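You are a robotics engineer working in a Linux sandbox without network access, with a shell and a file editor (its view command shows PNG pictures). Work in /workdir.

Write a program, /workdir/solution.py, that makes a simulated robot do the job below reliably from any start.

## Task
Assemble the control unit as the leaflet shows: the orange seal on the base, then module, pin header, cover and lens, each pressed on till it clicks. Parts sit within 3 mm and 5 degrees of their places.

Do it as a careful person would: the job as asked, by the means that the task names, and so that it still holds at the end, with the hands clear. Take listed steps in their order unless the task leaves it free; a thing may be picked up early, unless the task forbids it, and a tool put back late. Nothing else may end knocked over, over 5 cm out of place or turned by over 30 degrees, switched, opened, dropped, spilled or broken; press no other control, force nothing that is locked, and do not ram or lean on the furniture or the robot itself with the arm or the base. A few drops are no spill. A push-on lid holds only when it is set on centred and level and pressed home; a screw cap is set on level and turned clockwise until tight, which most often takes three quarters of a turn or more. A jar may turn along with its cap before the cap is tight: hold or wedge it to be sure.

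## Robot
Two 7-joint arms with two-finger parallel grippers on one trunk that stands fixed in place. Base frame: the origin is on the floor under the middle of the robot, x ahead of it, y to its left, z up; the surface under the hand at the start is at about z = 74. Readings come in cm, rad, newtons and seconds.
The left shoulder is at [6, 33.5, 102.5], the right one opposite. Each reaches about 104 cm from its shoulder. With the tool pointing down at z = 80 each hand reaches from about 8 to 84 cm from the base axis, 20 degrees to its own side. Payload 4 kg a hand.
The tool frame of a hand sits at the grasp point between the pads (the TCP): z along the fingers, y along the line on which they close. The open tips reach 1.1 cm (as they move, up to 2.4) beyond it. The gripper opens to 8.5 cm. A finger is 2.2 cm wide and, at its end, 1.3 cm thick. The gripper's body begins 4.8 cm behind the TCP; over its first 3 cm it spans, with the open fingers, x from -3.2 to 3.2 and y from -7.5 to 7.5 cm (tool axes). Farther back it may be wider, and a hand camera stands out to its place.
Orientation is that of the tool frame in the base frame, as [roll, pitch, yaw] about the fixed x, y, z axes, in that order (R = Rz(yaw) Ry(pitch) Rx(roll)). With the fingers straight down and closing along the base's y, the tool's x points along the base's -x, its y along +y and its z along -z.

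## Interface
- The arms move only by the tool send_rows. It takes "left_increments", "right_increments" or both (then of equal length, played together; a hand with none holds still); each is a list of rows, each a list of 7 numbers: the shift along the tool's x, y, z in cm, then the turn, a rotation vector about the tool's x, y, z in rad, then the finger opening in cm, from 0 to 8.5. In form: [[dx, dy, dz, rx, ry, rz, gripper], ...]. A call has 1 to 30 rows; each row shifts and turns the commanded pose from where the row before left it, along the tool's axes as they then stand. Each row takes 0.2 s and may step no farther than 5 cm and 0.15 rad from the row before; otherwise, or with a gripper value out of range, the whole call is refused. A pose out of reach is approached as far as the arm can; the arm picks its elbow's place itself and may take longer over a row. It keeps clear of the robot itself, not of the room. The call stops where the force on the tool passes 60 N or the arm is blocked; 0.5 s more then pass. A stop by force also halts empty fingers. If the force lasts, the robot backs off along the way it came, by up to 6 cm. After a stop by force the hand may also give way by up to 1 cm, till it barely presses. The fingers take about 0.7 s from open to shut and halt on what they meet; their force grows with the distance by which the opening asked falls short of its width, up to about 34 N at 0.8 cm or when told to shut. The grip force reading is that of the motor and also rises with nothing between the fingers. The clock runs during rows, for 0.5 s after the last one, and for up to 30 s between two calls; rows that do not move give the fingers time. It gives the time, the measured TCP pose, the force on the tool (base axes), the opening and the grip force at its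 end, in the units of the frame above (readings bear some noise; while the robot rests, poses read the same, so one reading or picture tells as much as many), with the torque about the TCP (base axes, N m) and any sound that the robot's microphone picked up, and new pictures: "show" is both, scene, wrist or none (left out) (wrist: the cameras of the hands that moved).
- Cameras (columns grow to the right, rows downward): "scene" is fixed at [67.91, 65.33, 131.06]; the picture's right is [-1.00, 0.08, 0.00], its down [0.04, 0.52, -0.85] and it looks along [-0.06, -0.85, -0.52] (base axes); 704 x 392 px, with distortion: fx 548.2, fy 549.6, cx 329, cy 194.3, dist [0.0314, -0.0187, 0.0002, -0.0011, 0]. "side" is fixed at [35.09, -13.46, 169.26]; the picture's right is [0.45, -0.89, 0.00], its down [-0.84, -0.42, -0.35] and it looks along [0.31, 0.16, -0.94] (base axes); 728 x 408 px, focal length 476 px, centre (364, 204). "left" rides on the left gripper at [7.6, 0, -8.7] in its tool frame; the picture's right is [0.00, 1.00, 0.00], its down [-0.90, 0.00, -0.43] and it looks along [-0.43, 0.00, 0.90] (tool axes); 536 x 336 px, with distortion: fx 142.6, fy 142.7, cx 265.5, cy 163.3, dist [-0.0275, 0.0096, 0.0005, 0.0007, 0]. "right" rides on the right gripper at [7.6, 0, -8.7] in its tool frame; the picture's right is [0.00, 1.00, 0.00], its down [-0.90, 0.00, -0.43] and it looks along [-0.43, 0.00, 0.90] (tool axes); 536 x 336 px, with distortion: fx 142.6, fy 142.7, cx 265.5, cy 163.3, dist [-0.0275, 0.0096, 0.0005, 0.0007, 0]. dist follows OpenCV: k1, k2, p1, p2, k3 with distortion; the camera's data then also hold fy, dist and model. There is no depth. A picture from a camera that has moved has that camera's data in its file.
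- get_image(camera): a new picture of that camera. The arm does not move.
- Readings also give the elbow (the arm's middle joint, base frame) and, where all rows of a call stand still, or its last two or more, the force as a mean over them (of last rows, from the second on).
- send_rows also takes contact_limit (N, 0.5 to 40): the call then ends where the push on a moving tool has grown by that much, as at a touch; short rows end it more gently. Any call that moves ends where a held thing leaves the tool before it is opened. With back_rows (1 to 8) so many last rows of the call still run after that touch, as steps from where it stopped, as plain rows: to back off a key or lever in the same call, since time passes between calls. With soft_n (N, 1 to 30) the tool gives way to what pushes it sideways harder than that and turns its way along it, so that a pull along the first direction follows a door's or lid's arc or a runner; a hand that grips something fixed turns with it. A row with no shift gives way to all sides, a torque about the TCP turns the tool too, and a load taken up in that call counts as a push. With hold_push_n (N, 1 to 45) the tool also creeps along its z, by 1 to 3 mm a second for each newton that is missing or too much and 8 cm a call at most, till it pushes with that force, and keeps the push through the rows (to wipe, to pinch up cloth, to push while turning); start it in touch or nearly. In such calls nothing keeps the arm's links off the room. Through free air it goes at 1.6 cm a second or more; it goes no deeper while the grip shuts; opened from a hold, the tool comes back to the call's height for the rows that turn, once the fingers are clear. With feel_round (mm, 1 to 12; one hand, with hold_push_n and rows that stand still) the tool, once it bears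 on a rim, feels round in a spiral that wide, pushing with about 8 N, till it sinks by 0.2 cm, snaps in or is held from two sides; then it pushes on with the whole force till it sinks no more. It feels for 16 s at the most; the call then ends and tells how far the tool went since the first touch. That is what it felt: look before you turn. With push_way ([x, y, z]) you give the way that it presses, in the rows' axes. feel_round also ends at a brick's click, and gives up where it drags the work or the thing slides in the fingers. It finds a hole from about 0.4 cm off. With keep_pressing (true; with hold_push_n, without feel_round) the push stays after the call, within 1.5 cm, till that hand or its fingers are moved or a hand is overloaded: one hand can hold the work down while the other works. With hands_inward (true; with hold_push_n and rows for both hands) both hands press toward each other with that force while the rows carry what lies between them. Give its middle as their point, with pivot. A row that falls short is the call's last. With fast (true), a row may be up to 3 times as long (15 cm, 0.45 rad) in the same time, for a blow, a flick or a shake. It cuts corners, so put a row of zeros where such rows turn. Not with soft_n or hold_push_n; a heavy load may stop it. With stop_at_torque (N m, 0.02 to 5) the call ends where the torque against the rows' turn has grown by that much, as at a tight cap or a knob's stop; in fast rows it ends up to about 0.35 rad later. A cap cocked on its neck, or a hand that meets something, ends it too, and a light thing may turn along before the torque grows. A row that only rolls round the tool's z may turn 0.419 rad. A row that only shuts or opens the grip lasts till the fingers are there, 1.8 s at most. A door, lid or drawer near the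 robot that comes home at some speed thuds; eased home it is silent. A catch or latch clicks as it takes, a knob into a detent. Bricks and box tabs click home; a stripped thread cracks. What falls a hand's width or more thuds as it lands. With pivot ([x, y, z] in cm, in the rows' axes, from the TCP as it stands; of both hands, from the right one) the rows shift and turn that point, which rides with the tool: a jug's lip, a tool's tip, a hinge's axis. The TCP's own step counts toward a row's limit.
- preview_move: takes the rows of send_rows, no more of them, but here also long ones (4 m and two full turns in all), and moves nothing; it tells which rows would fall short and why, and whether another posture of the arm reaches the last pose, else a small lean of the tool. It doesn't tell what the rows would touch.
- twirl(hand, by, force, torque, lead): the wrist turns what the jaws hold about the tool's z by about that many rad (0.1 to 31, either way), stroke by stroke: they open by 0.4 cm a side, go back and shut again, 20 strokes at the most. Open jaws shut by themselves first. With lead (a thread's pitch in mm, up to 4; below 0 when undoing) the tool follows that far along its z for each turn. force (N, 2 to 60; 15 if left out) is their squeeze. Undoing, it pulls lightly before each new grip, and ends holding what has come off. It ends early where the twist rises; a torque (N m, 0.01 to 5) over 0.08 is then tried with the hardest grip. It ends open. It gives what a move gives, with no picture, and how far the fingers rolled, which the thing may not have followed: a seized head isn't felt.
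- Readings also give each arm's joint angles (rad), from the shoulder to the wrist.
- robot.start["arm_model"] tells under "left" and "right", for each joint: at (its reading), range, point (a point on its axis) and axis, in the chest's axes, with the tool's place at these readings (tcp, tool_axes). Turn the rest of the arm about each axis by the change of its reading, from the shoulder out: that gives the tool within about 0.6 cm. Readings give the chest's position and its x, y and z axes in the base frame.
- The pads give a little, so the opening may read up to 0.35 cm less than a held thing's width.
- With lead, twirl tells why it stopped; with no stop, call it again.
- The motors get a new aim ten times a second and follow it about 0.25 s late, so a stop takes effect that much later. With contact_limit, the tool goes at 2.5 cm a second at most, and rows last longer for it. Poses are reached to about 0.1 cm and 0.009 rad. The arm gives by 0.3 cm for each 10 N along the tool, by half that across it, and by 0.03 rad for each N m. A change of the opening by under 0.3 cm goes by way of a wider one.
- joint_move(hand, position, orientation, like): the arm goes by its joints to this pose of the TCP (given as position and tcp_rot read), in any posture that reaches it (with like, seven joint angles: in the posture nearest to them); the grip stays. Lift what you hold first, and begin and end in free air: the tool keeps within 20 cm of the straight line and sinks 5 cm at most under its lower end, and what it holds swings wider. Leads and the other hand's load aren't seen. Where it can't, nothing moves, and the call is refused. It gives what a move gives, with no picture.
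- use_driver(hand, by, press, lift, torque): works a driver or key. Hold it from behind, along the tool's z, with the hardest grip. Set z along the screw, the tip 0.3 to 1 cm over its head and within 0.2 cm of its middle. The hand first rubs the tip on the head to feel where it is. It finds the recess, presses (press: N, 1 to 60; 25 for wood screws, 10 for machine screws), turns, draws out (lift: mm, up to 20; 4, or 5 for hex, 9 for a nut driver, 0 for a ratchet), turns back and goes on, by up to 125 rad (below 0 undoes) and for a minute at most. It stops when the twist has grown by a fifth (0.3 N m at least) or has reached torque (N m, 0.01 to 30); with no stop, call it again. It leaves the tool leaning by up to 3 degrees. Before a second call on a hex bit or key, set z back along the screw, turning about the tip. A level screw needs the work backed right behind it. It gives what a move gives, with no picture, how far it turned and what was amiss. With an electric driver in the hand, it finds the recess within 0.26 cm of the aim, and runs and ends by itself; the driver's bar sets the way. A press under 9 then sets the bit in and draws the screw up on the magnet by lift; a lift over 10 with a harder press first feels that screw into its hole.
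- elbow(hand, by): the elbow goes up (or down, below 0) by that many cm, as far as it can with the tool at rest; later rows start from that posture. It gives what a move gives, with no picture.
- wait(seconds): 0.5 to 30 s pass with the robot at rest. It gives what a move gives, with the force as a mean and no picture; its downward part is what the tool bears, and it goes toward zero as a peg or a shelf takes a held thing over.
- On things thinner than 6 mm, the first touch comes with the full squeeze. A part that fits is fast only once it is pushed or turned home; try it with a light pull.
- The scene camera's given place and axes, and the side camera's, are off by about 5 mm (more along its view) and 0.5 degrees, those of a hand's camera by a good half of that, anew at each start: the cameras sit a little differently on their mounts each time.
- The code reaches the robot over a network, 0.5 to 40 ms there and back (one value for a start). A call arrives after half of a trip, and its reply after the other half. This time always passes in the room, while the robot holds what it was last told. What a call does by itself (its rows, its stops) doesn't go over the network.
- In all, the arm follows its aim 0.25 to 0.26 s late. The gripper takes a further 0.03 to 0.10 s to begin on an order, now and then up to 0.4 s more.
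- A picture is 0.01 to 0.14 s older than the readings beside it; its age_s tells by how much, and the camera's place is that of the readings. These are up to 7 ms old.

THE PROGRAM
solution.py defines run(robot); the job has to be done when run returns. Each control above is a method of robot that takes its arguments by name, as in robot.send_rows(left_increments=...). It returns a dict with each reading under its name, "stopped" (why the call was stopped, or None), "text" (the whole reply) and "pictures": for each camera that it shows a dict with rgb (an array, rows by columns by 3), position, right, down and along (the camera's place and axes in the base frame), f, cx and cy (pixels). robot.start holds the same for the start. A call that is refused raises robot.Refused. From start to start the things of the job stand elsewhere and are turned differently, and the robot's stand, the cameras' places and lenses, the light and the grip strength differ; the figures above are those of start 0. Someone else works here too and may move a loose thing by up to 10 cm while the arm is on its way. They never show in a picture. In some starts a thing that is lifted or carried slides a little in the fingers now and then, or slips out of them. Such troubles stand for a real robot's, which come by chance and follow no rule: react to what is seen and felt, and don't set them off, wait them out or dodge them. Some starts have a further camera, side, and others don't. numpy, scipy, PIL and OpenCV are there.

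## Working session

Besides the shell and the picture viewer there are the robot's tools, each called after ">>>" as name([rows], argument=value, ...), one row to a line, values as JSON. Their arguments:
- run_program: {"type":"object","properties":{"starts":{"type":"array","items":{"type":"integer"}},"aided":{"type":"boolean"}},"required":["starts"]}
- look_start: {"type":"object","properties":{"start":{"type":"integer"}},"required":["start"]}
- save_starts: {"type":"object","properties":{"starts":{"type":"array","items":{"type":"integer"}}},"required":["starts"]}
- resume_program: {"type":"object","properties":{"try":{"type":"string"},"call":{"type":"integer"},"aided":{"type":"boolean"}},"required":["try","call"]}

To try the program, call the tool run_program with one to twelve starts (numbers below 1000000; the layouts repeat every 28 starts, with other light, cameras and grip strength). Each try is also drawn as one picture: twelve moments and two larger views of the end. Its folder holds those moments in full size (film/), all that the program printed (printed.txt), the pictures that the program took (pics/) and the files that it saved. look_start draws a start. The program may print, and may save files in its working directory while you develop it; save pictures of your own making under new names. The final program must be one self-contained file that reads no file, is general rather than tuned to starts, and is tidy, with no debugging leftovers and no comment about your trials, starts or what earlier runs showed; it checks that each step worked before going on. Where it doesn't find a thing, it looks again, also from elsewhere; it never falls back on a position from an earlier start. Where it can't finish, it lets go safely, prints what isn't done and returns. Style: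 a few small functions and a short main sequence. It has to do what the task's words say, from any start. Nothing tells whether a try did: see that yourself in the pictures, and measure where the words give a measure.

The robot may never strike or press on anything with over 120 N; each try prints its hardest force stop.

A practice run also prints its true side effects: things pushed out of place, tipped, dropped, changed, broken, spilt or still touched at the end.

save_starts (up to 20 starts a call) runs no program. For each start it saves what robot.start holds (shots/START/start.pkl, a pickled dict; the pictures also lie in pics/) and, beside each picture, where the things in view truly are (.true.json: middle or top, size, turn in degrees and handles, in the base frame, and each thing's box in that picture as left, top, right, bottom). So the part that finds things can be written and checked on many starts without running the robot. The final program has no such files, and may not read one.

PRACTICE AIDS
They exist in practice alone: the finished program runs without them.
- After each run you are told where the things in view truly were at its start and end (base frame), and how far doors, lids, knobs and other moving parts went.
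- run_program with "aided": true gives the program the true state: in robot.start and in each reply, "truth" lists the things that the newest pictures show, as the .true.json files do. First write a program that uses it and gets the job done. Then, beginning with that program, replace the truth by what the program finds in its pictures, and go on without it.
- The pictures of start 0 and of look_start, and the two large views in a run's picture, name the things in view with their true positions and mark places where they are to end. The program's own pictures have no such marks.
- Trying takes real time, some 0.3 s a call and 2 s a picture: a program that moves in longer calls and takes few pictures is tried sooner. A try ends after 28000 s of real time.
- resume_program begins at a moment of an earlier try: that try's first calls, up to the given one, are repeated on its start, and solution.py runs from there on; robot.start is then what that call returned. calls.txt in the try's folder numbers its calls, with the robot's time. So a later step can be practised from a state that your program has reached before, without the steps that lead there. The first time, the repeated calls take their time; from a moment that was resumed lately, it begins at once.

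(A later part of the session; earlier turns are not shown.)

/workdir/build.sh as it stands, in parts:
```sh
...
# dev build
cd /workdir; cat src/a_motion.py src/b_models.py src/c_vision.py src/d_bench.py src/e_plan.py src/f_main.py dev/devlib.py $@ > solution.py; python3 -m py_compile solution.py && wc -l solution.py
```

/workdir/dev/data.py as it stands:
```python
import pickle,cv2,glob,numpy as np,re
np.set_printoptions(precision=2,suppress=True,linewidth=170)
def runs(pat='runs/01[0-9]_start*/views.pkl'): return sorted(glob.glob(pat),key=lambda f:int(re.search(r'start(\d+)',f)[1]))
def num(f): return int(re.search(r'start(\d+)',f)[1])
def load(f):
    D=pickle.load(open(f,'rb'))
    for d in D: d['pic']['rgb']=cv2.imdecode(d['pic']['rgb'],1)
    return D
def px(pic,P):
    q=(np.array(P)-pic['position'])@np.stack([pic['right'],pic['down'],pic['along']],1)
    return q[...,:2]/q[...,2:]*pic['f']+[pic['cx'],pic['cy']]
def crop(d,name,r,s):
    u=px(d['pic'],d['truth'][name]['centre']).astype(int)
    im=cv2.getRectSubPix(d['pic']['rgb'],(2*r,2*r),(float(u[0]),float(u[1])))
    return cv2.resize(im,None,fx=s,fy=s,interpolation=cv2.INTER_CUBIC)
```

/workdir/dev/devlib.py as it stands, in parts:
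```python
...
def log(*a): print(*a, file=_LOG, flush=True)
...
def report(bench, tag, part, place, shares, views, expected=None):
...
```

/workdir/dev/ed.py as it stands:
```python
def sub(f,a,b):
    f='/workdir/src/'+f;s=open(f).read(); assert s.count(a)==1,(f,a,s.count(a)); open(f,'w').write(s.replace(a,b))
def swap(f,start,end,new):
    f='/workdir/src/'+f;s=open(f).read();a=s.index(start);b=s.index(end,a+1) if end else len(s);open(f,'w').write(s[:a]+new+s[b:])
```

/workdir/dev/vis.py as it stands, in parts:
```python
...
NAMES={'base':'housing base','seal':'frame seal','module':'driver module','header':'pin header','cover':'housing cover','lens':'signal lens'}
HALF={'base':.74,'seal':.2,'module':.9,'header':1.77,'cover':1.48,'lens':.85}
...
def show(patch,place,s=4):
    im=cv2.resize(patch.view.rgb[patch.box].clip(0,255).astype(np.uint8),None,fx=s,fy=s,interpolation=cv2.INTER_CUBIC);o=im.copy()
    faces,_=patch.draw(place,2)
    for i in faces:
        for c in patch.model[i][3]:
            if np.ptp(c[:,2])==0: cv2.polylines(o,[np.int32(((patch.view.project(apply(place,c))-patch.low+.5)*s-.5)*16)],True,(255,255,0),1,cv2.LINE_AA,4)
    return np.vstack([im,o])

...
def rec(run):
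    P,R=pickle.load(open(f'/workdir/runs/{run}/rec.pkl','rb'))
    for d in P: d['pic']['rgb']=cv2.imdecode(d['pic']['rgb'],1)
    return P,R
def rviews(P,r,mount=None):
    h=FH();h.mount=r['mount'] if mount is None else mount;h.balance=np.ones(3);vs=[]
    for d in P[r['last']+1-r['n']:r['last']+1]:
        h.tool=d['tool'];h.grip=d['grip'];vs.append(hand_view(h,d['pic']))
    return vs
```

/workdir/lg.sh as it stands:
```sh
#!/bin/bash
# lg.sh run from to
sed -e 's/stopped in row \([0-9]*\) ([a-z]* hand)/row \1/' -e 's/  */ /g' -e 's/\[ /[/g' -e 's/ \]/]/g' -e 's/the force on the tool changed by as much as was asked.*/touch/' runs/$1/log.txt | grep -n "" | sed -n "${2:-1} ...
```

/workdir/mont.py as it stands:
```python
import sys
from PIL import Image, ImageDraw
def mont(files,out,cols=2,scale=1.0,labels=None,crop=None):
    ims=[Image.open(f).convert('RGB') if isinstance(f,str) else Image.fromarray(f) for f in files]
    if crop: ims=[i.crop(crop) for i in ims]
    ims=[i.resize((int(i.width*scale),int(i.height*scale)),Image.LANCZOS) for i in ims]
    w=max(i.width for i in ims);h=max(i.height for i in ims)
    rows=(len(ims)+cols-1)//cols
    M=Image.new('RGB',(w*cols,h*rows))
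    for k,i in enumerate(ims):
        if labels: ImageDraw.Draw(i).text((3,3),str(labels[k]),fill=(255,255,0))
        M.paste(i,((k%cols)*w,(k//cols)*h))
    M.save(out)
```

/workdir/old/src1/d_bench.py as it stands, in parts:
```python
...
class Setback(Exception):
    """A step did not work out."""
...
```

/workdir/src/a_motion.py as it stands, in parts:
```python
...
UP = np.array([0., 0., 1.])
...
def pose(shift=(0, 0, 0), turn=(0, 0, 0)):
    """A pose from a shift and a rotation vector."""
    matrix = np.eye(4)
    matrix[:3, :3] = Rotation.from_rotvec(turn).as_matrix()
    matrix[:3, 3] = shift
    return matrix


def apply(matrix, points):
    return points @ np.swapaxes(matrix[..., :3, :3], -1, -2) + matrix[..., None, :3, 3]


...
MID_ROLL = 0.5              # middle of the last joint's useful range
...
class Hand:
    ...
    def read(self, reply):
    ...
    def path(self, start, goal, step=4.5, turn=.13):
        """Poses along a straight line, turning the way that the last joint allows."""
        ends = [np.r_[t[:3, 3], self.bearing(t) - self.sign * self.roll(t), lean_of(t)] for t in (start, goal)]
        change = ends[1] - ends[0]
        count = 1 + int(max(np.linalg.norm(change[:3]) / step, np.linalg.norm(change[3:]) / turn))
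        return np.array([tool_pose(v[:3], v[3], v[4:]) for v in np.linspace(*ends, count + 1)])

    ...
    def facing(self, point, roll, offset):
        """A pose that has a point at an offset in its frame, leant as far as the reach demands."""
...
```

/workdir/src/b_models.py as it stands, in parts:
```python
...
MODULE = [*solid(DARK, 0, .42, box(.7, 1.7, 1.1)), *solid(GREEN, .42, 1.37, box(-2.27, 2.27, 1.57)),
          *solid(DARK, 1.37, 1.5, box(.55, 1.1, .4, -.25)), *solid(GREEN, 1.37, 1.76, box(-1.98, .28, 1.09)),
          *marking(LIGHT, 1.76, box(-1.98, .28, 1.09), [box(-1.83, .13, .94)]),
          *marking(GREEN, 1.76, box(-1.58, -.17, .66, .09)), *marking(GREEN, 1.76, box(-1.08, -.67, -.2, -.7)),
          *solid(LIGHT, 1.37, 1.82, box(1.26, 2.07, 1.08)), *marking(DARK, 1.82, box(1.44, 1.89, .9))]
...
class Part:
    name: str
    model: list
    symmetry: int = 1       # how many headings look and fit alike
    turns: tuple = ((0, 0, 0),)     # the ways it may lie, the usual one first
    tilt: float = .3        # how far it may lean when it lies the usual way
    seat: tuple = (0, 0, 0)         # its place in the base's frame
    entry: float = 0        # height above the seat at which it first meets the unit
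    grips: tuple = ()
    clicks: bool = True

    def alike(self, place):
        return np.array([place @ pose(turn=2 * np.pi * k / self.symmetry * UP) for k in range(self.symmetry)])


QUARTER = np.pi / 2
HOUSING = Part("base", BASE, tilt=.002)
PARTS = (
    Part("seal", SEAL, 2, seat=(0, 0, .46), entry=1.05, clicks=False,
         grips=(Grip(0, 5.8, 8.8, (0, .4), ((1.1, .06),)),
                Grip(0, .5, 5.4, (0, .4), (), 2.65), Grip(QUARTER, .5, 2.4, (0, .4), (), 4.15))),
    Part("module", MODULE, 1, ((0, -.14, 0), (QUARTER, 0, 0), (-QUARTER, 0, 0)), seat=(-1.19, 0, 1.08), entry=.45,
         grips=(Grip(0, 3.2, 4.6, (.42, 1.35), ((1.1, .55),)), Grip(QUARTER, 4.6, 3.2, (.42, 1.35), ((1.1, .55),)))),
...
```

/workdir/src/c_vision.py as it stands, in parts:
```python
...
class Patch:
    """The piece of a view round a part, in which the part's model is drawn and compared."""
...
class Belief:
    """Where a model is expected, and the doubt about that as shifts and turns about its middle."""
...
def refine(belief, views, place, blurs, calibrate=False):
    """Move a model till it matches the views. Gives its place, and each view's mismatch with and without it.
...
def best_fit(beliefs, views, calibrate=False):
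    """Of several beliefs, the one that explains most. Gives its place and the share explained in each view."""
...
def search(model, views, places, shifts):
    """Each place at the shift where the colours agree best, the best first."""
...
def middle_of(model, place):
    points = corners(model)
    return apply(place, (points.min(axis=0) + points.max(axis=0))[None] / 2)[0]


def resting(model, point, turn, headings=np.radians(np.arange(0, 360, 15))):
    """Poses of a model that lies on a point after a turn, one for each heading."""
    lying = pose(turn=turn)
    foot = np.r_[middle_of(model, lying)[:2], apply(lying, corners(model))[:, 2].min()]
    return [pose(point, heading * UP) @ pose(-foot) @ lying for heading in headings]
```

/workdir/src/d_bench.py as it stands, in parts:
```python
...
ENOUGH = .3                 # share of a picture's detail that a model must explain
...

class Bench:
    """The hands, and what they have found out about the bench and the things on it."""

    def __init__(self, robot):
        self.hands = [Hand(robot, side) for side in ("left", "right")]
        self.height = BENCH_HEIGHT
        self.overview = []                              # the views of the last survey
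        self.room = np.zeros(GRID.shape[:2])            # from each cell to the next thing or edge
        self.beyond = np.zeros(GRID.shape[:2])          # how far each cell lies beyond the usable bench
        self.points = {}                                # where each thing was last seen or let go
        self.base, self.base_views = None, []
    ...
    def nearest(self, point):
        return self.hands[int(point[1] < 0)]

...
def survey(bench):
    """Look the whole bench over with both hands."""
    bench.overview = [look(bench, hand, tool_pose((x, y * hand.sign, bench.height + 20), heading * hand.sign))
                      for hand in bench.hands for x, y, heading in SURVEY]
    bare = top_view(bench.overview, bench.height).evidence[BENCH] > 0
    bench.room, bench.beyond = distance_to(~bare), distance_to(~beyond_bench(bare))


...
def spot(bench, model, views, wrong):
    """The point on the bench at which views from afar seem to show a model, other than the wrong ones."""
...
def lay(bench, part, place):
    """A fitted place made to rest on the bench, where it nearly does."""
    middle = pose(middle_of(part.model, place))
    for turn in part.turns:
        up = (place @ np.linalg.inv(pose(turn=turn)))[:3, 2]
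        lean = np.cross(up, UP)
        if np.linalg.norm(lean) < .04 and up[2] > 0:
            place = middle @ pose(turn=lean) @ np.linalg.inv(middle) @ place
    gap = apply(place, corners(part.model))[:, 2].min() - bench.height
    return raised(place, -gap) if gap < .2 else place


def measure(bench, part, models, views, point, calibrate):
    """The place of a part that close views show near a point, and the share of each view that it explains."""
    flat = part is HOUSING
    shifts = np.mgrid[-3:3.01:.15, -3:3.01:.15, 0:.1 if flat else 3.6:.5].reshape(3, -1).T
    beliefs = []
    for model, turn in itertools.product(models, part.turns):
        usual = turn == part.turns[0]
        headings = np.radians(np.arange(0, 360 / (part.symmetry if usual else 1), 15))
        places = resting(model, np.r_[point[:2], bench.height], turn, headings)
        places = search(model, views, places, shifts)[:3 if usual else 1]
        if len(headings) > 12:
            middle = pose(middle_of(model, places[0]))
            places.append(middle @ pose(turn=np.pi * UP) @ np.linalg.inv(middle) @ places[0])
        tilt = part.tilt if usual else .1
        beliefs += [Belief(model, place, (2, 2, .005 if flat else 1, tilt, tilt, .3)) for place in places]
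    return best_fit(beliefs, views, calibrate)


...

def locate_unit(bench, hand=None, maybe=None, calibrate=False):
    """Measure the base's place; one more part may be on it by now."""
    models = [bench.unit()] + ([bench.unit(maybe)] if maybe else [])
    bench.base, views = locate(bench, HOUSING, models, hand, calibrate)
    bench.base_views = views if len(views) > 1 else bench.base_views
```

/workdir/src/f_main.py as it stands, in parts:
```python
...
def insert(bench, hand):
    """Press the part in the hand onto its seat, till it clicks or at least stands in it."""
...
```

```bash
cd /workdir && cat > dev/brief.py <<'E'
import sys,re
for run in sys.argv[1:]:
    print('==',run);o=''
    for l in open(f'/workdir/runs/{run}/log.txt'):
        l=re.sub(r'\[ +','[',re.sub(r' +\]',']',re.sub(' +',' ',l.strip())));l=re.sub(r'(?<!\d)(-?)0\.',r'\1.',l)
        if m:=re.match(r'PLAN (\w+) cost (\S+) (\w)\w+ width (\S+) .* lean (\S+) roll \S+ direct (\w)',l):
            if o: print(o)
            o=f"{m[1]} c{m[2]} {m[3]} w{m[4]} L{m[5]}{' RELAY' if m[6]=='F' else ''}"
        elif m:=re.match(r'truly off (\[.*\]) slid (\S+) tilt (\S+) yaw (\S+)',l):
            x,y=map(lambda v:float(v) if v.strip('-.') else 0,m[1][1:-1].split());o+=' | %.0f,%.0f s%.0f t%s y%s'%(x*10,y*10,float(m[2])*10,m[3],m[4])
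        elif m:=re.match(r'pushed \[\S+ \S+ (\S+)\]',l): o+=' p%.0f'%(-10*(float(m[1]) if m[1].strip('-.') else 0))
        elif 'snap' in l: o+=' SNAP'
        elif 'thud' in l: o+=' THUD'
        elif 'out of reach' in l or 'blocked' in l: o+=' OOR'
        elif l.startswith('SETBACK'): o+=' <'+l[8:].replace('the ','').replace('has slipped out of fingers','slip')+'>'
        elif m:=re.match(r'sits .* share \[(\S+) (\S+) (\S+)\].*true tilt (\d+) \| vs expected (.*)',l):
            if float(m[2] if m[2].strip('-.') else 0)>.2: o+=f' sits {m[5]}'
        elif l.startswith('Traceback'): o+=' CRASH'
    print(o.replace('-0,','0,').replace(',-0',',0').replace('s-0','s0').replace('y-0','y0'))
E
python3 dev/brief.py 016_start{0,1,2,3,5,6,9,13,24,26}; ./lg.sh 016_start8 5 20; grep took runs/016_start0/log.txt
```

```text
== 016_start0
seal c.00 l w5.8 L0/0 | 0,-1 s-0 t1 y-1 p0 sits [-.02 .08 .11] [-.5 .1 -.]
module c.35 r w3.2 L2/6 | -2,0 s1 t1 y0 SNAP p-0
header c.00 l w1.4 L0/0 | 1,-2 s1 t0 y0 SNAP p-0
cover c.19 r w5.5 L0/0 | -2,-1 s7 t1 y0 SNAP p8
lens c.11 l w1.3 L0/0 | 1,1 s0 t0 y14 SNAP p-0
== 016_start1
seal c.34 l w5.8 L9/0 | -1,-0 s-1 t2 y0 p0 sits [.03 -. .03] [.2 .4 -.5]
module c.00 l w3.2 L8/0 | -0,-0 s0 t0 y-1 SNAP p0
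header c.21 l w2.8 L12/12 | 1,-0 s-0 t1 y0 SNAP p-0
cover c.19 l w5.5 L0/0 | -1,-0 s-0 t0 y1 SNAP p1
lens c.11 r w1.3 L0/0 | -2,-1 s-1 t5 y-5 SNAP p-0
== 016_start2
seal c3.54 l w.5 L5/0 RELAY <seal slip>
seal c.16 l w5.8 L16/0 <seal slip>
seal c.50 l w5.8 L0/0 | 0,0 s0 t1 y-1 p0 sits [-.06 .02 .03] [.3 -.6 .3]
module c.00 l w3.2 L4/0 | 1,-1 s1 t2 y1 SNAP p1
header c.00 l w1.4 L0/0 | -0,2 s0 t0 y1 SNAP p0
cover c.19 r w5.5 L0/0 | -1,-1 s-0 t0 y0 SNAP p1
lens c.11 r w1.3 L0/0 <lens slip>
lens c2.55 r w1.3 L17/70 | -1,0 s1 t3 y-3 SNAP p0 OOR OOR OOR
== 016_start3
seal c.06 l w5.8 L0/0 | 1,0 s-1 t1 y0 p0 sits [.01 .01 .14] [.9 -1.1 -.]
module c.00 l w3.2 L8/0 | -1,0 s-1 t0 y0 SNAP p-1
header c.00 r w1.4 L0/0 | 1,0 s0 t2 y0 SNAP p-0
cover c.19 r w5.5 L0/0 | 1,1 s1 t0 y1 SNAP p1
lens c.11 r w1.3 L0/0 | -1,-1 s-1 t1 y-11 SNAP p0
== 016_start5
seal c.37 l w5.8 L9/0 <seal slip>
seal c.00 l w5.8 L0/0 | 0,-1 s-0 t0 y0 p0 sits [.05 .08 .1] [.2 -.1 -.2]
module c.00 l w4.6 L8/0 <module slip>
module c.00 r w4.6 L8/0 <module slip>
module c.06 l w4.6 L8/0 | 1,-1 s1 t3 y0 SNAP p1
header c.30 r w2.8 L12/12 | 0,0 s2 t1 y0 SNAP p2
cover c.92 r w5.5 L6/6 | 1,0 s2 t4 y0 p4 | 0,0 s1 t2 y0 SNAP p3
lens c.11 l w1.3 L0/0 | 0,-1 s-2 t1 y11 p-0 sits [.05 -.02 .12] [-. . 1.6] SNAP p2
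== 016_start6
seal c.00 l w5.8 L0/0 | 0,-1 s-0 t1 y-1 p1 sits [.01 .02 .08] [.1 .6 -.]
module c.00 l w4.6 L6/0 <module slip>
module c.00 l w3.2 L8/0 <module slip>
module c.00 l w3.2 L8/0 | -2,-1 s0 t0 y0 SNAP p0
header c.00 r w2.8 L0/0 | -1,-0 s2 t0 y1 SNAP p2
cover c.57 r w5.5 L12/12 | 1,0 s7 t0 y0 SNAP p8
lens c.11 l w1.3 L0/0 | -1,-1 s0 t0 y12 SNAP p1
== 016_start9
seal c.00 l w5.8 L0/0 | 0,1 s-1 t1 y0 p0 sits [-. -.06 .03] [1. .3 .2]
module c.00 l w4.6 L7/0 | -0,1 s1 t3 y0 SNAP p1
header c.00 l w1.4 L0/0 | -0,0 s-0 t0 y0 SNAP p-0
cover c.96 l w5.5 L25/25 | 0,1 s6 t0 y0 SNAP p6
lens c.11 l w1.3 L0/0 | -2,0 s0 t2 y-3 SNAP p1
== 016_start13
seal c.00 r w5.8 L0/0 | -1,-1 s-1 t0 y0 p-0 sits [-.01 -.09 .04] [1.3 -.9 .]
module c.05 l w3.2 L8/0 | 0,-2 s1 t1 y0 SNAP p1
header c2.04 r w2.8 L65/25 | -1,-1 s0 t0 y0 SNAP p0
cover c1.01 r w5.5 L0/0 | -1,-1 s0 t0 y0 SNAP p1
lens c.11 l w1.3 L0/0 | 0,-1 s-1 t3 y-4 SNAP p0
== 016_start24
seal c.00 r w5.8 L0/0 <seal slip>
seal c.36 r w5.8 L0/0 | -1,0 s-0 t1 y0 p2 sits [-.01 .06 .06] [-.4 -.3 -.2]
module c.89 r w4.6 L28/0 | 2,1 s2 t4 y0 p4 | 0,2 s2 t4 y0 p6 | 1,1 s2 t4 y0 p4 <module does not go home> p5
module c.00 r w3.2 L8/0 | -4,1 s-0 t0 y-1 p4 | -2,1 s6 t8 y0 p8 | -1,-0 s6 t11 y0 p7 <module does not go home> p7
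module c.00 r w3.2 L8/0 <module slip>
module c.00 r w3.2 L8/0 | -3,1 s3 t3 y-1 SNAP p3
header c.71 l w2.8 L33/33 | 1,-0 s2 t0 y0 SNAP p1
cover c.28 r w5.5 L0/0 | 0,1 s1 t1 y0 SNAP p1
lens c.11 r w1.3 L0/0 | 1,0 s-1 t0 y-1 SNAP p1
== 016_start26
seal c2.50 l w5.8 L0/0 RELAY <seal slip>
seal c.00 r w5.8 L0/0 | 0,-1 s0 t1 y0 <seal slip> sits [.05 -.01 .06] [-.5 -.6 .1]
module c.64 r w4.6 L8/0 | 0,-2 s4 t6 y0 SNAP <module slip>
header c1.36 r w1.4 L33/33 | 1,-1 s0 t1 y0 SNAP p0
cover c.19 r w5.5 L0/0 <cover slip>
cover c.49 r w5.5 L0/0 | -1,-0 s-0 t0 y0 SNAP p0
lens c.20 r w1.3 L12/12 | 0,0 s-1 t2 y-10 SNAP p0
5:locate seal l #15 at [60.36 13.52 75.17] yaw 144 tilt 10.4 share [0.85 0.86 0.87] | err [0.06 -0.08 0.07] yaw 0 true tilt 10
6:PLAN seal cost 2.50 left width 5.8 hold [0. 0. 1.99] lean 10/0 roll 0.3/-0.7 direct False [243s real]
7:hover seal l #22 at [60.36 13.56 75.14] yaw 144 tilt 10.4 share [0.84] | err [0.06 -0.04 0.04] yaw -0 true tilt 10
8: took 5.77 [0.04 -0. 0.03] [-0.6 -0.6 -0.3] 20.5
9: > left 213s [57.99 0.03 76.05] row 4: touch
10: pushed [-0. -0.03 -0.05] 1.8 0 row 4: touch
11: moved frame seal [60.3, 13.6, 75.1] -> [57.9, 0.0, 74.2] 10.0 0
12:locate base r #25 at [58.54 -24.59 74.76] yaw 10 tilt 0.1 share [0.76 0.87 0.8] | err [-0.06 -0.09 0.05] yaw 0 true tilt 0
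13:sits seal r #25 at [58.61 -24.63 74.92] yaw 10 tilt 5.6 share [0. 0. 0.] | err [0.71 -24.63 0.72] yaw -0 true tilt 0 | vs expected [0.06 -0.02 0.25] [5.6 -0.4 -0.2]
14:locate seal l #28 at [57.97 -0.07 74.28] yaw 10 tilt 0.1 share [0.93 0.93 0.94] | err [0.07 -0.07 0.08] yaw 0 true tilt 0
15:PLAN seal cost 0.00 right width 5.8 hold [0. 0. 1.99] lean 0/0 roll -0.4/0.0 direct True [373s real]
16:hover seal r #29 at [57.88 -0.05 74.21] yaw 10 tilt 0.1 share [0.92] | err [-0.02 -0.05 0.01] yaw 0 true tilt 0
17: took 5.73 [-0. -0.05 0.03] [0.5 -0.4 -0.5] 20.2
18: > right 294s [56.27 -7.41 82.06] row 7: the held thing left the tool
19:SETBACK the seal has slipped out of the fingers
20: moved frame seal [57.9, 0.0, 74.2] -> [57.5, -5.6, 76.1] 8.0 42
  took 5.77 [ 0.07  0.03 -0.02] [ 0.2 -0.3  0.3] 16.2
  took 3.18 [ 0.04  0.   -0.03] [0.9 1.  0.3] 19.5
  took 1.39 [-0.   -0.01 -0.02] [0.7 0.2 0.8] 21.8
  took 5.51 [-0.01 -0.01 -0.03] [-0.6 -0.5  0.1] 19.6
  took 1.29 [0.05 0.03 0.04] [-0.2  1.1 -0.3] 15.9
```

```bash
cd /workdir && cat > /tmp/a.py <<'E'
import sys;sys.path.insert(0,'/workdir/dev')
from vis import *
P,R=rec('016_start8')
r=[r for r in R if r['part']=='seal' and r['tag']=='locate']
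k=r[2]['last'];print(k,[x['last'] for x in r[:6]])
mont([P[i]['pic']['rgb'] for i in range(k-2,k+1)],'pics/m.png',3,1.6,crop=(120,30,420,260))
E
python3 /tmp/a.py
```

```text
35 [15, 28, 35, 38, 47, 50]
```

View /workdir/pics/m.png

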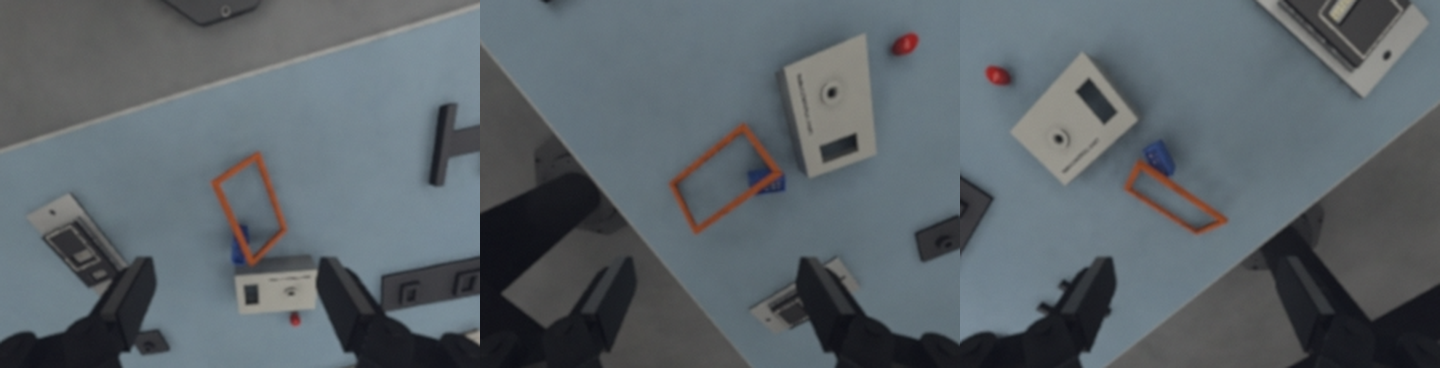

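```bash
cd /workdir && W=165 ./lg.sh 016_start24 22 70 | grep -v "sits\|pushed\|touch\|locate base . #[0-9]* .* share \[[0-9.]* "; echo; W=230 ./lg.sh 016_start2 5 12;  W=260 ./lg.sh 016_start2 | tail -14 | grep -v "locate base\|sits"
```

```text
22: moved frame seal [61.6, -21.8, 76.6] -> [61.6, -21.8, 74.7] -86.0 0
25:locate module l #31 at [47.71 23.75 75.27] yaw 133 tilt 28.1 share [0.66 0.83 0.79] | err [0.01 0.05 0.06] yaw -1 true tilt 24
26:PLAN module cost 0.89 right width 4.6 hold [0. 0. 2.7] lean 28/0 roll 2.9/-0.2 direct True [453s real]
27:hover module r #32 at [47.72 23.71 75.3] yaw 132 tilt 28.0 share [0.58] | err [0.02 0.01 0.09] yaw -2 true tilt 24
28: took 4.63 [-0.01 0.04 -0.06] [0.2 -0.4 1.] 17.5
29:locate base r #33 at [61.64 -21.99 74.74] yaw -86 tilt 0.0 share [0.86] | err [0.04 -0.19 0.03] yaw 0 true tilt 0
30: truly off [0.19 0.07] slid 0.24 tilt 4 yaw 0
33:locate base r #35 at [61.74 -22.01 74.75] yaw -86 tilt 0.0 share [0.86] | err [0.04 -0.11 0.04] yaw -0 true tilt 0
34: truly off [-0. 0.18] slid 0.20 tilt 4 yaw 0
37:locate base r #37 at [61.72 -22. 74.75] yaw -86 tilt 0.0 share [0.85] | err [0.02 -0.1 0.04] yaw -0 true tilt 0
38: truly off [0.09 0.08] slid 0.23 tilt 4 yaw 0
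41:SETBACK the module does not go home
43: moved driver module [61.7, -20.8, 77.0] -> [59.9, -6.0, 74.8] -86.0 8
46:locate module r #44 at [59.98 -6.15 74.85] yaw -87 tilt 6.5 share [0.75 0.78 0.76] | err [0.08 -0.15 0.04] yaw -1 true tilt 8
47:PLAN module cost 0.00 right width 3.2 hold [0. 0. 2.89] lean 8/0 roll 1.1/1.4 direct True [708s real]
48:hover module r #45 at [60.01 -6.28 74.8] yaw -86 tilt 7.9 share [0.65] | err [0.11 -0.28 -0.01] yaw -0 true tilt 8
49: took 3.21 [-0.1 0.02 -0.02] [-0.5 -0.8 -0.4] 17.7
50:locate base r #46 at [61.87 -22.08 74.75] yaw -87 tilt 0.1 share [0.76] | err [0.07 0.02 0.04] yaw -1 true tilt 0
51: truly off [-0.41 0.11] slid -0.04 tilt 0 yaw -1
54:locate base r #48 at [61.89 -22.09 74.75] yaw -87 tilt 0.1 share [0.76] | err [0.09 0.01 0.04] yaw -1 true tilt 0
55: truly off [-0.21 0.1] slid 0.56 tilt 8 yaw 0
57:locate base r #50 at [61.92 -22.06 74.75] yaw -87 tilt 0.1 share [0.76] | err [0.12 -0.06 0.04] yaw -1 true tilt 0
58: truly off [-0.11 -0.01] slid 0.62 tilt 11 yaw 0
60:SETBACK the module does not go home
63: moved driver module [61.7, -20.7, 76.6] -> [51.3, -5.8, 74.8] -86.0 8
66:locate module r #57 at [51.35 -5.96 74.85] yaw -87 tilt 6.3 share [0.75 0.8 0.76] | err [0.05 -0.16 0.04] yaw -1 true tilt 8
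67:PLAN module cost 0.00 right width 3.2 hold [0. 0. 2.89] lean 8/0 roll 1.0/1.4 direct True [914s real]
68:hover module r #58 at [51.35 -6.07 74.8] yaw -87 tilt 7.9 share [0.61] | err [0.05 -0.27 -0.01] yaw -1 true tilt 8
69: took 3.18 [0.01 -0.03 -0.03] [-0.3 -1.2 0.] 17.3
70: > right 582s [60.06 -24.55 83.36] row 13: the held thing left the tool

5:locate seal l #15 at [67.82 26.17 74.52] yaw 86 tilt 4.6 share [0.89 0.84 0.84] | err [0.02 -0.03 0.02] yaw -0 true tilt 5
6:PLAN seal cost 3.54 left width 0.5 hold [-4.15 0. 2.48] lean 5/0 roll -0.1/0.2 direct False [241s real]
7:hover seal l #22 at [67.78 26.17 74.51] yaw 86 tilt 4.8 share [0.79] | err [-0.02 -0.03 0.01] yaw -0 true tilt 5
8: took 0.41 [0.01 -0.09 0.08] [0.6 0.1 0.] 36.6
9: > left 197s [61.06 9.32 82.02] row 10: the held thing left the tool
10:SETBACK the seal has slipped out of the fingers
11: moved frame seal [67.8, 26.2, 74.5] -> [67.4, 20.6, 75.4] 98.0 16
12:locate base l #25 at [48.88 6.24 74.75] yaw 42 tilt 0.0 share [0.81 0.73 0.74] | err [0.08 0.04 0.04] yaw -0 true tilt 0
73:locate lens r #75 at [53.56 -5.59 78.3] yaw -88 tilt 90.1 share [0. -0. -0.] | err [-4.37 1.36 3.6] yaw -14 true tilt 90
74:locate lens r #78 at [57.95 -6.93 74.57] yaw 123 tilt 86.8 share [0.94 0.95 0.96] | err [0.02 0. -0.12] yaw -13 true tilt 90
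75:PLAN lens cost 2.55 right width 1.3 hold [-2.08 0. 2.26] lean 17/70 roll 1.7/-0.0 direct True [1102s real]
76:hover lens r #79 at [57.89 -6.88 74.67] yaw 123 tilt 86.8 share [0.94] | err [-0.04 0.06 -0.03] yaw -13 true tilt 90
77: took 1.26 [0.01 0.01 -0.05] [0.3 -0.1 0.6] 23.4
79: truly off [-0.1 -0.01] slid 0.12 tilt 3 yaw -3
80: > right 758s [46.16 3.92 79.76] heard: snap
81: > right 759s [46.28 3.88 79.72] heard: pop
82: pushed [0.2 0.03 0.] 7.1 2 None
83: > right 767s [44.48 1.8 82.46] right hand out of reach, approached as far as the arm can: row 2 (row 2: joint 4 at its end (1 is at the shoulder); short by 3.3 cm and 0.105 rad)
84: > right 769s [44.4 1.49 82.52] right hand out of reach, approached as far as the arm can: row 2 (row 2: joint 4 at its end (1 is at the shoulder); short by 3.3 cm and 0.122 rad)
85: > right 770s [44.35 1.24 82.58] right hand out of reach, approached as far as the arm can: row 2 (row 2: joint 4 at its end (1 is at the shoulder); short by 3.3 cm and 0.122 rad)
86:END real 1194s cpu 113s sim 770s pictures 82
```

```bash
cd /workdir && cat runs/01[2-6]*/log.txt | grep -o "heard: [a-z, ]*" | sort | uniq -c; cat > dev/bias.py <<'E'
import sys;sys.path.insert(0,'/workdir/dev')
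from vis import *
import collections
np.set_printoptions(precision=1,suppress=True,linewidth=170)
out=collections.defaultdict(list)
for run in sorted(glob.glob(sys.argv[1])):
    P,R=pickle.load(open(run+'/rec.pkl','rb'));E=[]
    for r in R:
        d=P[r['last']];t=d['truth'].get(NAMES[r['part']])
        e=apply(r['place'],HALF[r['part']]*UP[None])[0]-t['centre']
        if r['tag'] in('locate','hover') and np.linalg.norm(e)<.6: E.append((r,d,e))
    for side in('left','right'):
        m=[e for r,d,e in E if d['side']==side and r['n']==3]
        if len(m)<3: continue
        m=np.mean(m,0);m[2]=0
        for r,d,e in E:
            if d['side']!=side: continue
            out[r['part'],r['n']].append(np.r_[d['tool'][:3,:3].T@(e-m)*10,r['place'][:3,:3].T@(e-m)*10])
for k in sorted(out):
    a=np.array(out[k]);print(k,len(a),'tool mean',a.mean(0)[:3],'sd',a.std(0)[:3],'part mean',a.mean(0)[3:],'max',np.abs(a[:,:2]).max(0))
E
python3 dev/bias.py 'runs/01[56]_*'
```

```text
      2 heard: pop
     38 heard: snap
     29 heard: snap 
      1 heard: thud 
('base', 1) 170 tool mean [-0.   0.1 -0.4] sd [0.4 0.4 0.1] part mean [ 0.  -0.   0.4] max [1.1 1.4]
('base', 3) 135 tool mean [-0.  -0.  -0.4] sd [0.3 0.3 0.1] part mean [-0.  -0.   0.4] max [0.9 0.7]
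('cover', 1) 18 tool mean [ 0.  -0.1  0.2] sd [0.3 0.4 0.2] part mean [-0.1  0.  -0.2] max [0.6 0.7]
('cover', 3) 18 tool mean [-0.1  0.1  0.1] sd [0.3 0.2 0.3] part mean [-0.1 -0.  -0.1] max [0.8 0.6]
('header', 1) 20 tool mean [-0.2  0.   0.3] sd [0.4 0.4 0.4] part mean [-0.2 -0.  -0.2] max [1.2 0.8]
('header', 3) 21 tool mean [0.1 0.  0.1] sd [0.2 0.4 0.5] part mean [ 0.  -0.1  0.1] max [0.5 0.8]
('lens', 1) 18 tool mean [ 0.   0.1 -0.5] sd [0.5 0.3 0.2] part mean [ 0.1 -0.2  0.6] max [1.2 0.6]
('lens', 3) 17 tool mean [-0.   0.1 -0.4] sd [0.3 0.3 0.5] part mean [ 0.  -0.2  0.4] max [0.6 0.7]
('module', 1) 44 tool mean [-0.3  0.1 -0.1] sd [0.8 0.4 0.4] part mean [0.5 0.1 0.1] max [2.1 1.1]
('module', 3) 44 tool mean [-0.  -0.  -0.4] sd [0.4 0.4 0.3] part mean [0.4 0.1 0.4] max [0.9 1.2]
('seal', 1) 36 tool mean [-0.1 -0.1 -0. ] sd [0.4 0.3 0.2] part mean [-0.1  0.1  0.1] max [1.  0.9]
('seal', 3) 36 tool mean [ 0.  -0.  -0.2] sd [0.3 0.3 0.3] part mean [-0.1  0.1  0.2] max [0.6 0.7]
```

```bash
cd /workdir && grep -B2 -A1 "heard: pop" runs/01[2-6]*/log.txt | cut -c1-170; cat > /tmp/a.py <<'E'
import sys;sys.path.insert(0,'/workdir/dev')
from vis import *
ims=[];labs=[]
for run in sorted(glob.glob('runs/016_*')):
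    P,R=rec(run[5:])
    for r in R:
        if r['tag']=='hover' and r['part']=='module':
            v=rviews(P,r)[0];d=P[r['last']];t=d['truth'][NAMES['module']]
            e=r['place'][:3,:3].T@(apply(r['place'],HALF['module']*UP[None])[0]-t['centre'])
            look=r['place'][:3,:3].T@d['tool'][:3,0]
            im=show(Patch(v,MODULE,r['place'],6),r['place'],4);ims.append(im);labs.append('%s %s %s'%(run[13:],(e*10).round()[:2],look.round()[:2]))
mont(ims[:14],'pics/m.png',7,labels=labs)
E
python3 /tmp/a.py
```

```text
runs/016_start2/log.txt-  truly off [-0.1  -0.01] slid 0.12 tilt 3 yaw -3
runs/016_start2/log.txt-    > right 758s [46.16  3.92 79.76] heard: snap
runs/016_start2/log.txt:    > right 759s [46.28  3.88 79.72] heard: pop
runs/016_start2/log.txt-  pushed [0.2  0.03 0.  ] 7.1 2 None
--
runs/016_start5/log.txt-locate  base   r #62 at [49.3  -6.63 74.75] yaw -93 tilt 0.1 share [0.5] | err [ 0.   -0.03  0.04] yaw 0 true tilt 0
runs/016_start5/log.txt-  truly off [0.1  0.01] slid 0.17 tilt 4 yaw 0
runs/016_start5/log.txt:    > right 651s [49.17 -8.37 78.16] heard: pop
runs/016_start5/log.txt-    > right 653s [49.15 -8.47 77.95] stopped in row 3 (right hand): touch
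```

View /workdir/pics/m.png

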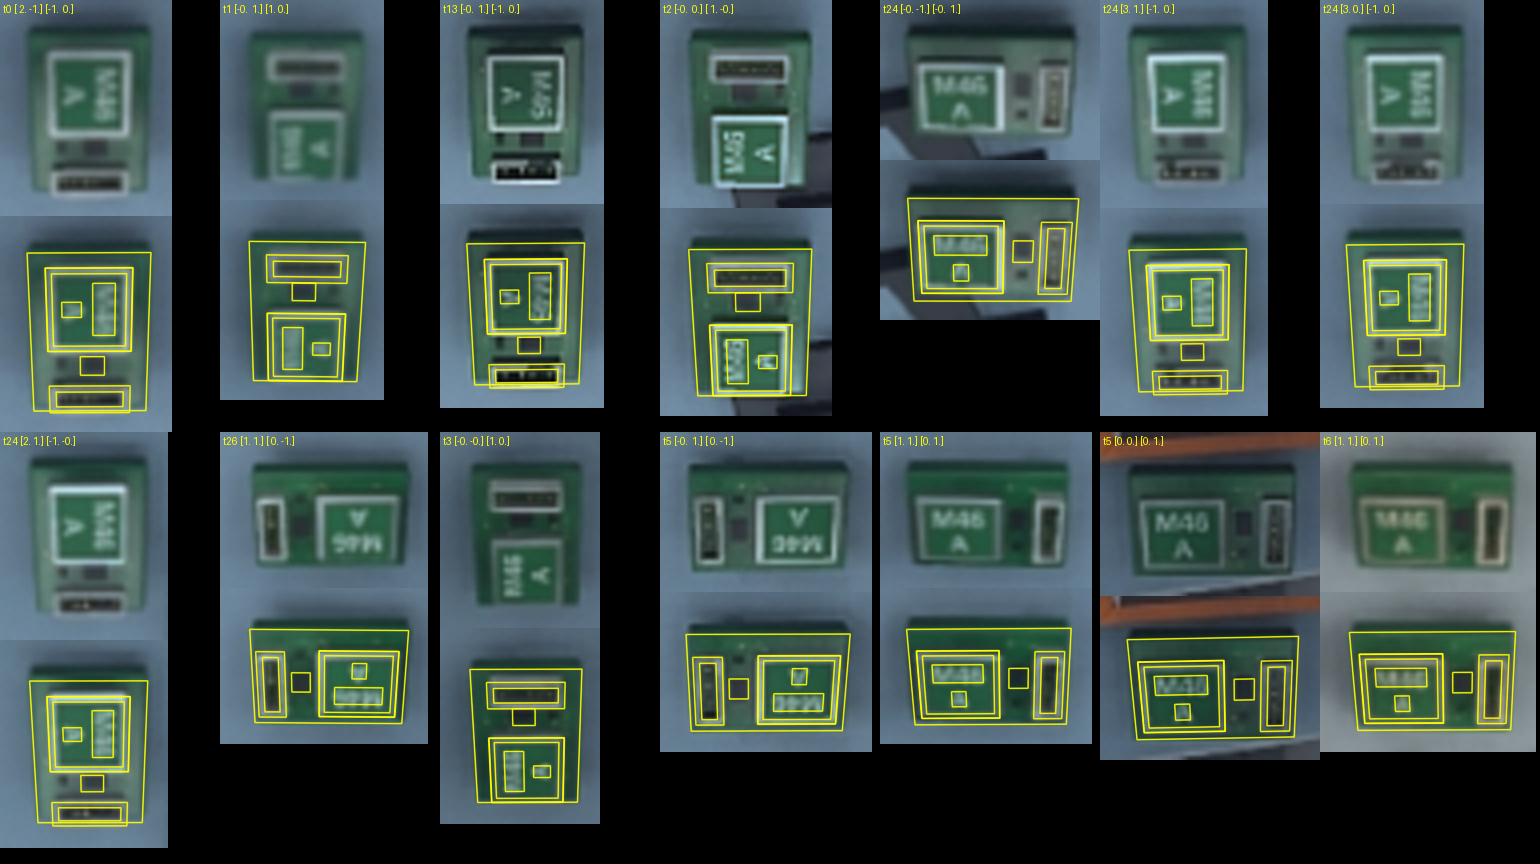

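```bash
cd /workdir && cat > dev/fitvar.py <<'E'
import sys;sys.path.insert(0,'/workdir/dev')
import vis
from vis import *
exec(open('/workdir/src/d_bench.py').read())
np.set_printoptions(precision=1,suppress=True,linewidth=170)
cv2.setNumThreads(1)
name=sys.argv[1];part=[p for p in PARTS if p.name==name][0]
C=[]
for run in sorted(glob.glob('runs/01[56]_*')):
    P,R=rec(run[5:]);E={'left':[],'right':[]};n=0
    for r in R:
        d=P[r['last']];e=apply(r['place'],HALF[r['part']]*UP[None])[0]-d['truth'][NAMES[r['part']]]['centre']
        if r['tag']=='locate' and r['n']==3 and r['part']!='module' and np.linalg.norm(e)<.5: E[d['side']].append(e*(1,1,0))
    for r in R:
        if r['part']!=name: continue
        d=P[r['last']];t=d['truth'][NAMES[name]];e=apply(r['place'],HALF[name]*UP[None])[0]-t['centre']
        if r['tag']=='locate': last=r
        if r['tag']=='hover' and np.linalg.norm(e)<.6 and n<2 and E[d['side']] and E[P[last['last']]['side']]:
            n+=1;b=type('B',(),{})();b.height=r['height']
            C.append((rviews(P,r),lay(b,part,last['place']),t['centre']+np.mean(E[d['side']],0),t['tilt'],rviews(P,last),t['centre']+np.mean(E[P[last['last']]['side']],0)))
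print(len(C))
def test(label,trust,blurs):
    vis.TRUST=trust;A=[];B=[];T=[]
    for v,pl,c,tilt,v3,c3 in C:
        p,_=refine(Belief(part.model,pl,(.2,.2,.01,.005,.005,.05)),v,pl,blurs)
        A.append(p[:3,:3].T@(apply(p,HALF[name]*UP[None])[0]-c)*10)
        if len(blurs)>5:
            p,_=refine(Belief(part.model,pl,(2,2,1,.3,.3,.3)),v3,pl,blurs)
            B.append(p[:3,:3].T@(apply(p,HALF[name]*UP[None])[0]-c3)*10);T.append(np.degrees(np.arccos(p[2,2]))-tilt)
    A=np.array(A);print(label,trust,'mean',A.mean(0),'sd',A.std(0),'max',abs(A).max(0),end='')
    if B: B=np.array(B);print(' | 3v mean',B.mean(0),'sd',B.std(0),'max',abs(B).max(0),'tilt',np.percentile(T,[0,10,50,90,100]),end='')
    print(flush=True)
for tr in (.02,.1,.5,2): test('full',tr,(3,2,2,1.3,1,1,1))
for tr in (.02,.1): test('fine',tr,(1.3,1,1,1,1))
E
OPENBLAS_NUM_THREADS=1 timeout 560 python3 dev/fitvar.py module
```

```text
28
full 0.02 mean [0.4 0.1 0.2] sd [0.6 0.4 0.3] max [2.3 0.9 0.7] | 3v mean [0.4 0.2 0.4] sd [0.4 0.3 0.2] max [1.2 0.8 0.9] tilt [-1.8 -1.7 -0.9  1.1  4.3]
full 0.1 mean [0.5 0.1 0.2] sd [0.6 0.4 0.3] max [2.3 0.9 0.7] | 3v mean [0.4 0.2 0.4] sd [0.4 0.3 0.2] max [1.2 0.8 0.8] tilt [-1.9 -1.6 -1.   0.8  4.2]
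full 0.5 mean [0.5 0.1 0.2] sd [0.6 0.4 0.3] max [2.2 1.  0.7] | 3v mean [0.4 0.2 0.5] sd [0.4 0.3 0.2] max [1.2 0.8 0.9] tilt [-1.9 -1.6 -0.8  0.5  4.2]
full 2 mean [0.4 0.2 0.2] sd [0.5 0.4 0.3] max [2.  0.9 0.7] | 3v mean [0.4 0.2 0.6] sd [0.4 0.3 0.2] max [1.1 0.8 1. ] tilt [-1.6 -1.5 -0.8  0.4  3.7]
fine 0.02 mean [0.4 0.1 0.2] sd [0.5 0.4 0.3] max [2.1 0.9 0.7]
fine 0.1 mean [0.5 0.1 0.2] sd [0.5 0.4 0.3] max [2.2 0.9 0.7]
```

```bash
cd /workdir && python3 - <<'E'
import sys;sys.path.insert(0,'/workdir/dev')
from ed import *
f='d_bench.py'
swap(f,'def measure(','def locate_unit(','''def as_usual(part, model, views, point):
    """Beliefs about a part that lies near a point in one of its usual ways."""
    flat = part is HOUSING
    beliefs = []
    for turn in part.turns:
        upright = turn == part.turns[0]
        headings = np.radians(np.arange(0, 360 / (part.symmetry if upright else 1), 15))
        places = search(model, views, resting(model, point, turn, headings), NEARBY[NEARBY[:, 2] == 0] if flat else NEARBY)
        places = places[:3 if upright else 1] + ([turned(model, places[0], np.pi * UP)] if len(headings) > 12 else [])
        tilt = part.tilt if upright else .1
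        beliefs += [Belief(model, place, (2, 2, .005 if flat else 1, tilt, tilt, .3)) for place in places]
    return beliefs


def as_fallen(part, views, point):
    """Beliefs about a part that may lean on something in any way."""
    model = part.model
    turns = [tilt * np.array([np.cos(way), np.sin(way), 0]) for tilt in np.arange(.4, part.tumble, .45)
             for way in np.linspace(0, 2 * np.pi / part.symmetry, 1 + int(12 * np.sin(tilt) / part.symmetry), endpoint=False)]
    places = [place for turn in turns for place in resting(model, point, turn, np.radians(np.arange(0, 360, 24)))]
    places = search(model, views, places, NEARBY[NEARBY[:, 2] < 2])[:8]
    for step in (.2, .1, .1):
        nudges = step * np.r_[np.zeros((1, 3)), np.eye(3), -np.eye(3)]
        places = [search(model, views, [turned(model, place, nudge) for nudge in nudges], CLOSE)[0] for place in places]
    return [Belief(model, place, (2, 2, 1, .3, .3, .3)) for place in places]


def measure(bench, part, models, views, point, calibrate):
    """The place of a part that close views show near a point, and the share of each view that it explains."""
    point = np.r_[point[:2], bench.height]
    beliefs = [belief for model in models for belief in as_usual(part, model, views, point)]
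    place, shares = best_fit(beliefs, views, calibrate)
    if part is not HOUSING and np.median(shares) < 2.2 * ENOUGH:
        return best_fit([Belief(part.model, place, beliefs[0].doubt), *as_fallen(part, views, point)], views)
    return place, shares


def look_round(bench, hand, point, twist=0):
    """Close views of a point from three sides."""
    rolls = np.array([-1.3, .55, 2.4])[::1 if hand.roll(hand.tool) < MID_ROLL else -1] + twist
    return [look(bench, hand, hand.facing(point, roll, 6.5 * UP)) for roll in rolls]


def locate(bench, part, models, hand=None, calibrate=False):
    """Find a thing and measure its place from close by. Gives the place and the views."""
    holding, wrong = hand and hand.task, []
    point = bench.points.get(part.name)
    if point is None:
        point = spot(bench, models[0], bench.overview, wrong)
    for attempt in range(3 if holding else 9):
        viewer = hand or bench.nearest(point)
        if holding:
            roll = viewer.roll(viewer.task.goal @ viewer.task.hold)
            views = [look(bench, viewer, viewer.facing(point, roll, np.array([7, 0, 9])))]
        else:
            views = look_round(bench, viewer, point, .2 * (attempt % 3))
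        if calibrate:
            viewer.mount = np.eye(4)
        place, shares = measure(bench, part, models, views, point, calibrate)
        report(bench, 'locate', part, place, shares, views)  # DEV
        if (shares.min() - .15 if calibrate else np.median(shares)) > ENOUGH:
            bench.points[part.name] = middle_of(part.model, place)
            return lay(bench, part, place), views
        if attempt % 3 == 1 and not holding:
            survey(bench)
        elif attempt:
            wrong = wrong[-1:] + [point]
        point = spot(bench, models[0], views if attempt == 0 or holding else bench.overview, wrong)
    raise Setback(f"the {part.name} is not to be seen")


''')
swap(f,'    middle = pose(middle_of(part.model, place))\n','    gap = ','''    for turn in part.turns:
        up = (place @ np.linalg.inv(pose(turn=turn)))[:3, 2]
        if up[2] > np.cos(.04):
            place = turned(part.model, place, np.cross(up, UP))
''')
sub(f,"\n\nclass Bench:","""
NEARBY = np.mgrid[-3:3.01:.15, -3:3.01:.15, 0:3.6:.5].reshape(3, -1).T      # shifts at which a model is tried
CLOSE = np.mgrid[-.6:.61:.1, -.6:.61:.1, -.6:.61:.2].reshape(3, -1).T


class Bench:""".replace("\nNEARBY","NEARBY",1))
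f='c_vision.py'
sub(f,"def resting(",'''def turned(model, place, turn):
    """A place turned about the model's middle."""
    middle = middle_of(model, place)
    return pose(middle, turn) @ pose(-middle) @ place


def resting(''')
sub(f,"headings=np.radians(np.arange(0, 360, 15))):","headings=np.radians(np.arange(0, 360, 15))):")
f='b_models.py'
sub(f,"    clicks: bool = True\n","    clicks: bool = True\n    tumble: float = np.pi           # how far it can be tilted before it looks as it did before\n")
sub(f,"entry=1.05, clicks=False,","entry=1.05, clicks=False, tumble=QUARTER,")
E
grep -n "NEARBY =" -B3 -A4 src/d_bench.py | cut -c1-120
cat > dev/remeasure.py <<'E'
import sys;sys.path.insert(0,'/workdir/dev')
from vis import *
exec(open('/workdir/src/d_bench.py').read())
np.set_printoptions(precision=2,suppress=True,linewidth=170);cv2.setNumThreads(1)
ims=[]
for a in sys.argv[1:]:
    run,k=a.split(':');P,R=rec(run);r=[r for r in R if r['last']==int(k) and r['tag']=='locate'][0]
    part=[p for p in PARTS if p.name==r['part']][0];vs=rviews(P,r);t=P[r['last']]['truth'][NAMES[part.name]]
    b=type('B',(),{})();b.height=r['height'];t0=time.time()
    place,sh=measure(b,part,[part.model],vs,np.array(t['centre'])+(.8,-.5,0),False)
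    print(a,part.name,'old',r['shares'],'new',sh,'err',apply(place,HALF[part.name]*UP[None])[0]-t['centre'],'tilt %.1f'%np.degrees(np.arccos(place[2,2])),t['tilt'],'%.0fs'%(time.time()-t0))
    ims+=[show(Patch(v,part.model,place,10),place,3) for v in vs]
mont(ims,'pics/m.png',6)
E
OPENBLAS_NUM_THREADS=1 python3 dev/remeasure.py 016_start8:35 016_start8:47 015_start5:42 016_start24:31
```

```text
5-CLEAR = 5.5                 # height above the bench at which hands and parts travel
6-ENOUGH = .3                 # share of a picture's detail that a model must explain
7-SURVEY = ((57, 18, -2.9), (66, 10, 0), (62, 9, 1.4))    # x, y and heading of the left hand; the right one mirrors the
8:NEARBY = np.mgrid[-3:3.01:.15, -3:3.01:.15, 0:3.6:.5].reshape(3, -1).T      # shifts at which a model is tried
9-CLOSE = np.mgrid[-.6:.61:.1, -.6:.61:.1, -.6:.61:.2].reshape(3, -1).T
10-
11-
12-class Bench:
016_start8:35 seal old [0.   0.66 0.  ] new [0.92 0.92 0.91] err [-0.02 -0.06 -0.  ] tilt 42.6 42 9s
016_start8:47 seal old [0.   0.33 0.  ] new [0.87 0.87 0.85] err [-0.03 -0.07 -0.  ] tilt 42.5 42 10s
015_start5:42 module old [0.51 0.47 0.55] new [0.51 0.48 0.56] err [-0.07  0.03  0.1 ] tilt 4.2 0 21s
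016_start24:31 module old [0.66 0.83 0.79] new [0.67 0.8  0.76] err [0.01 0.06 0.03] tilt 27.0 24 4s
```

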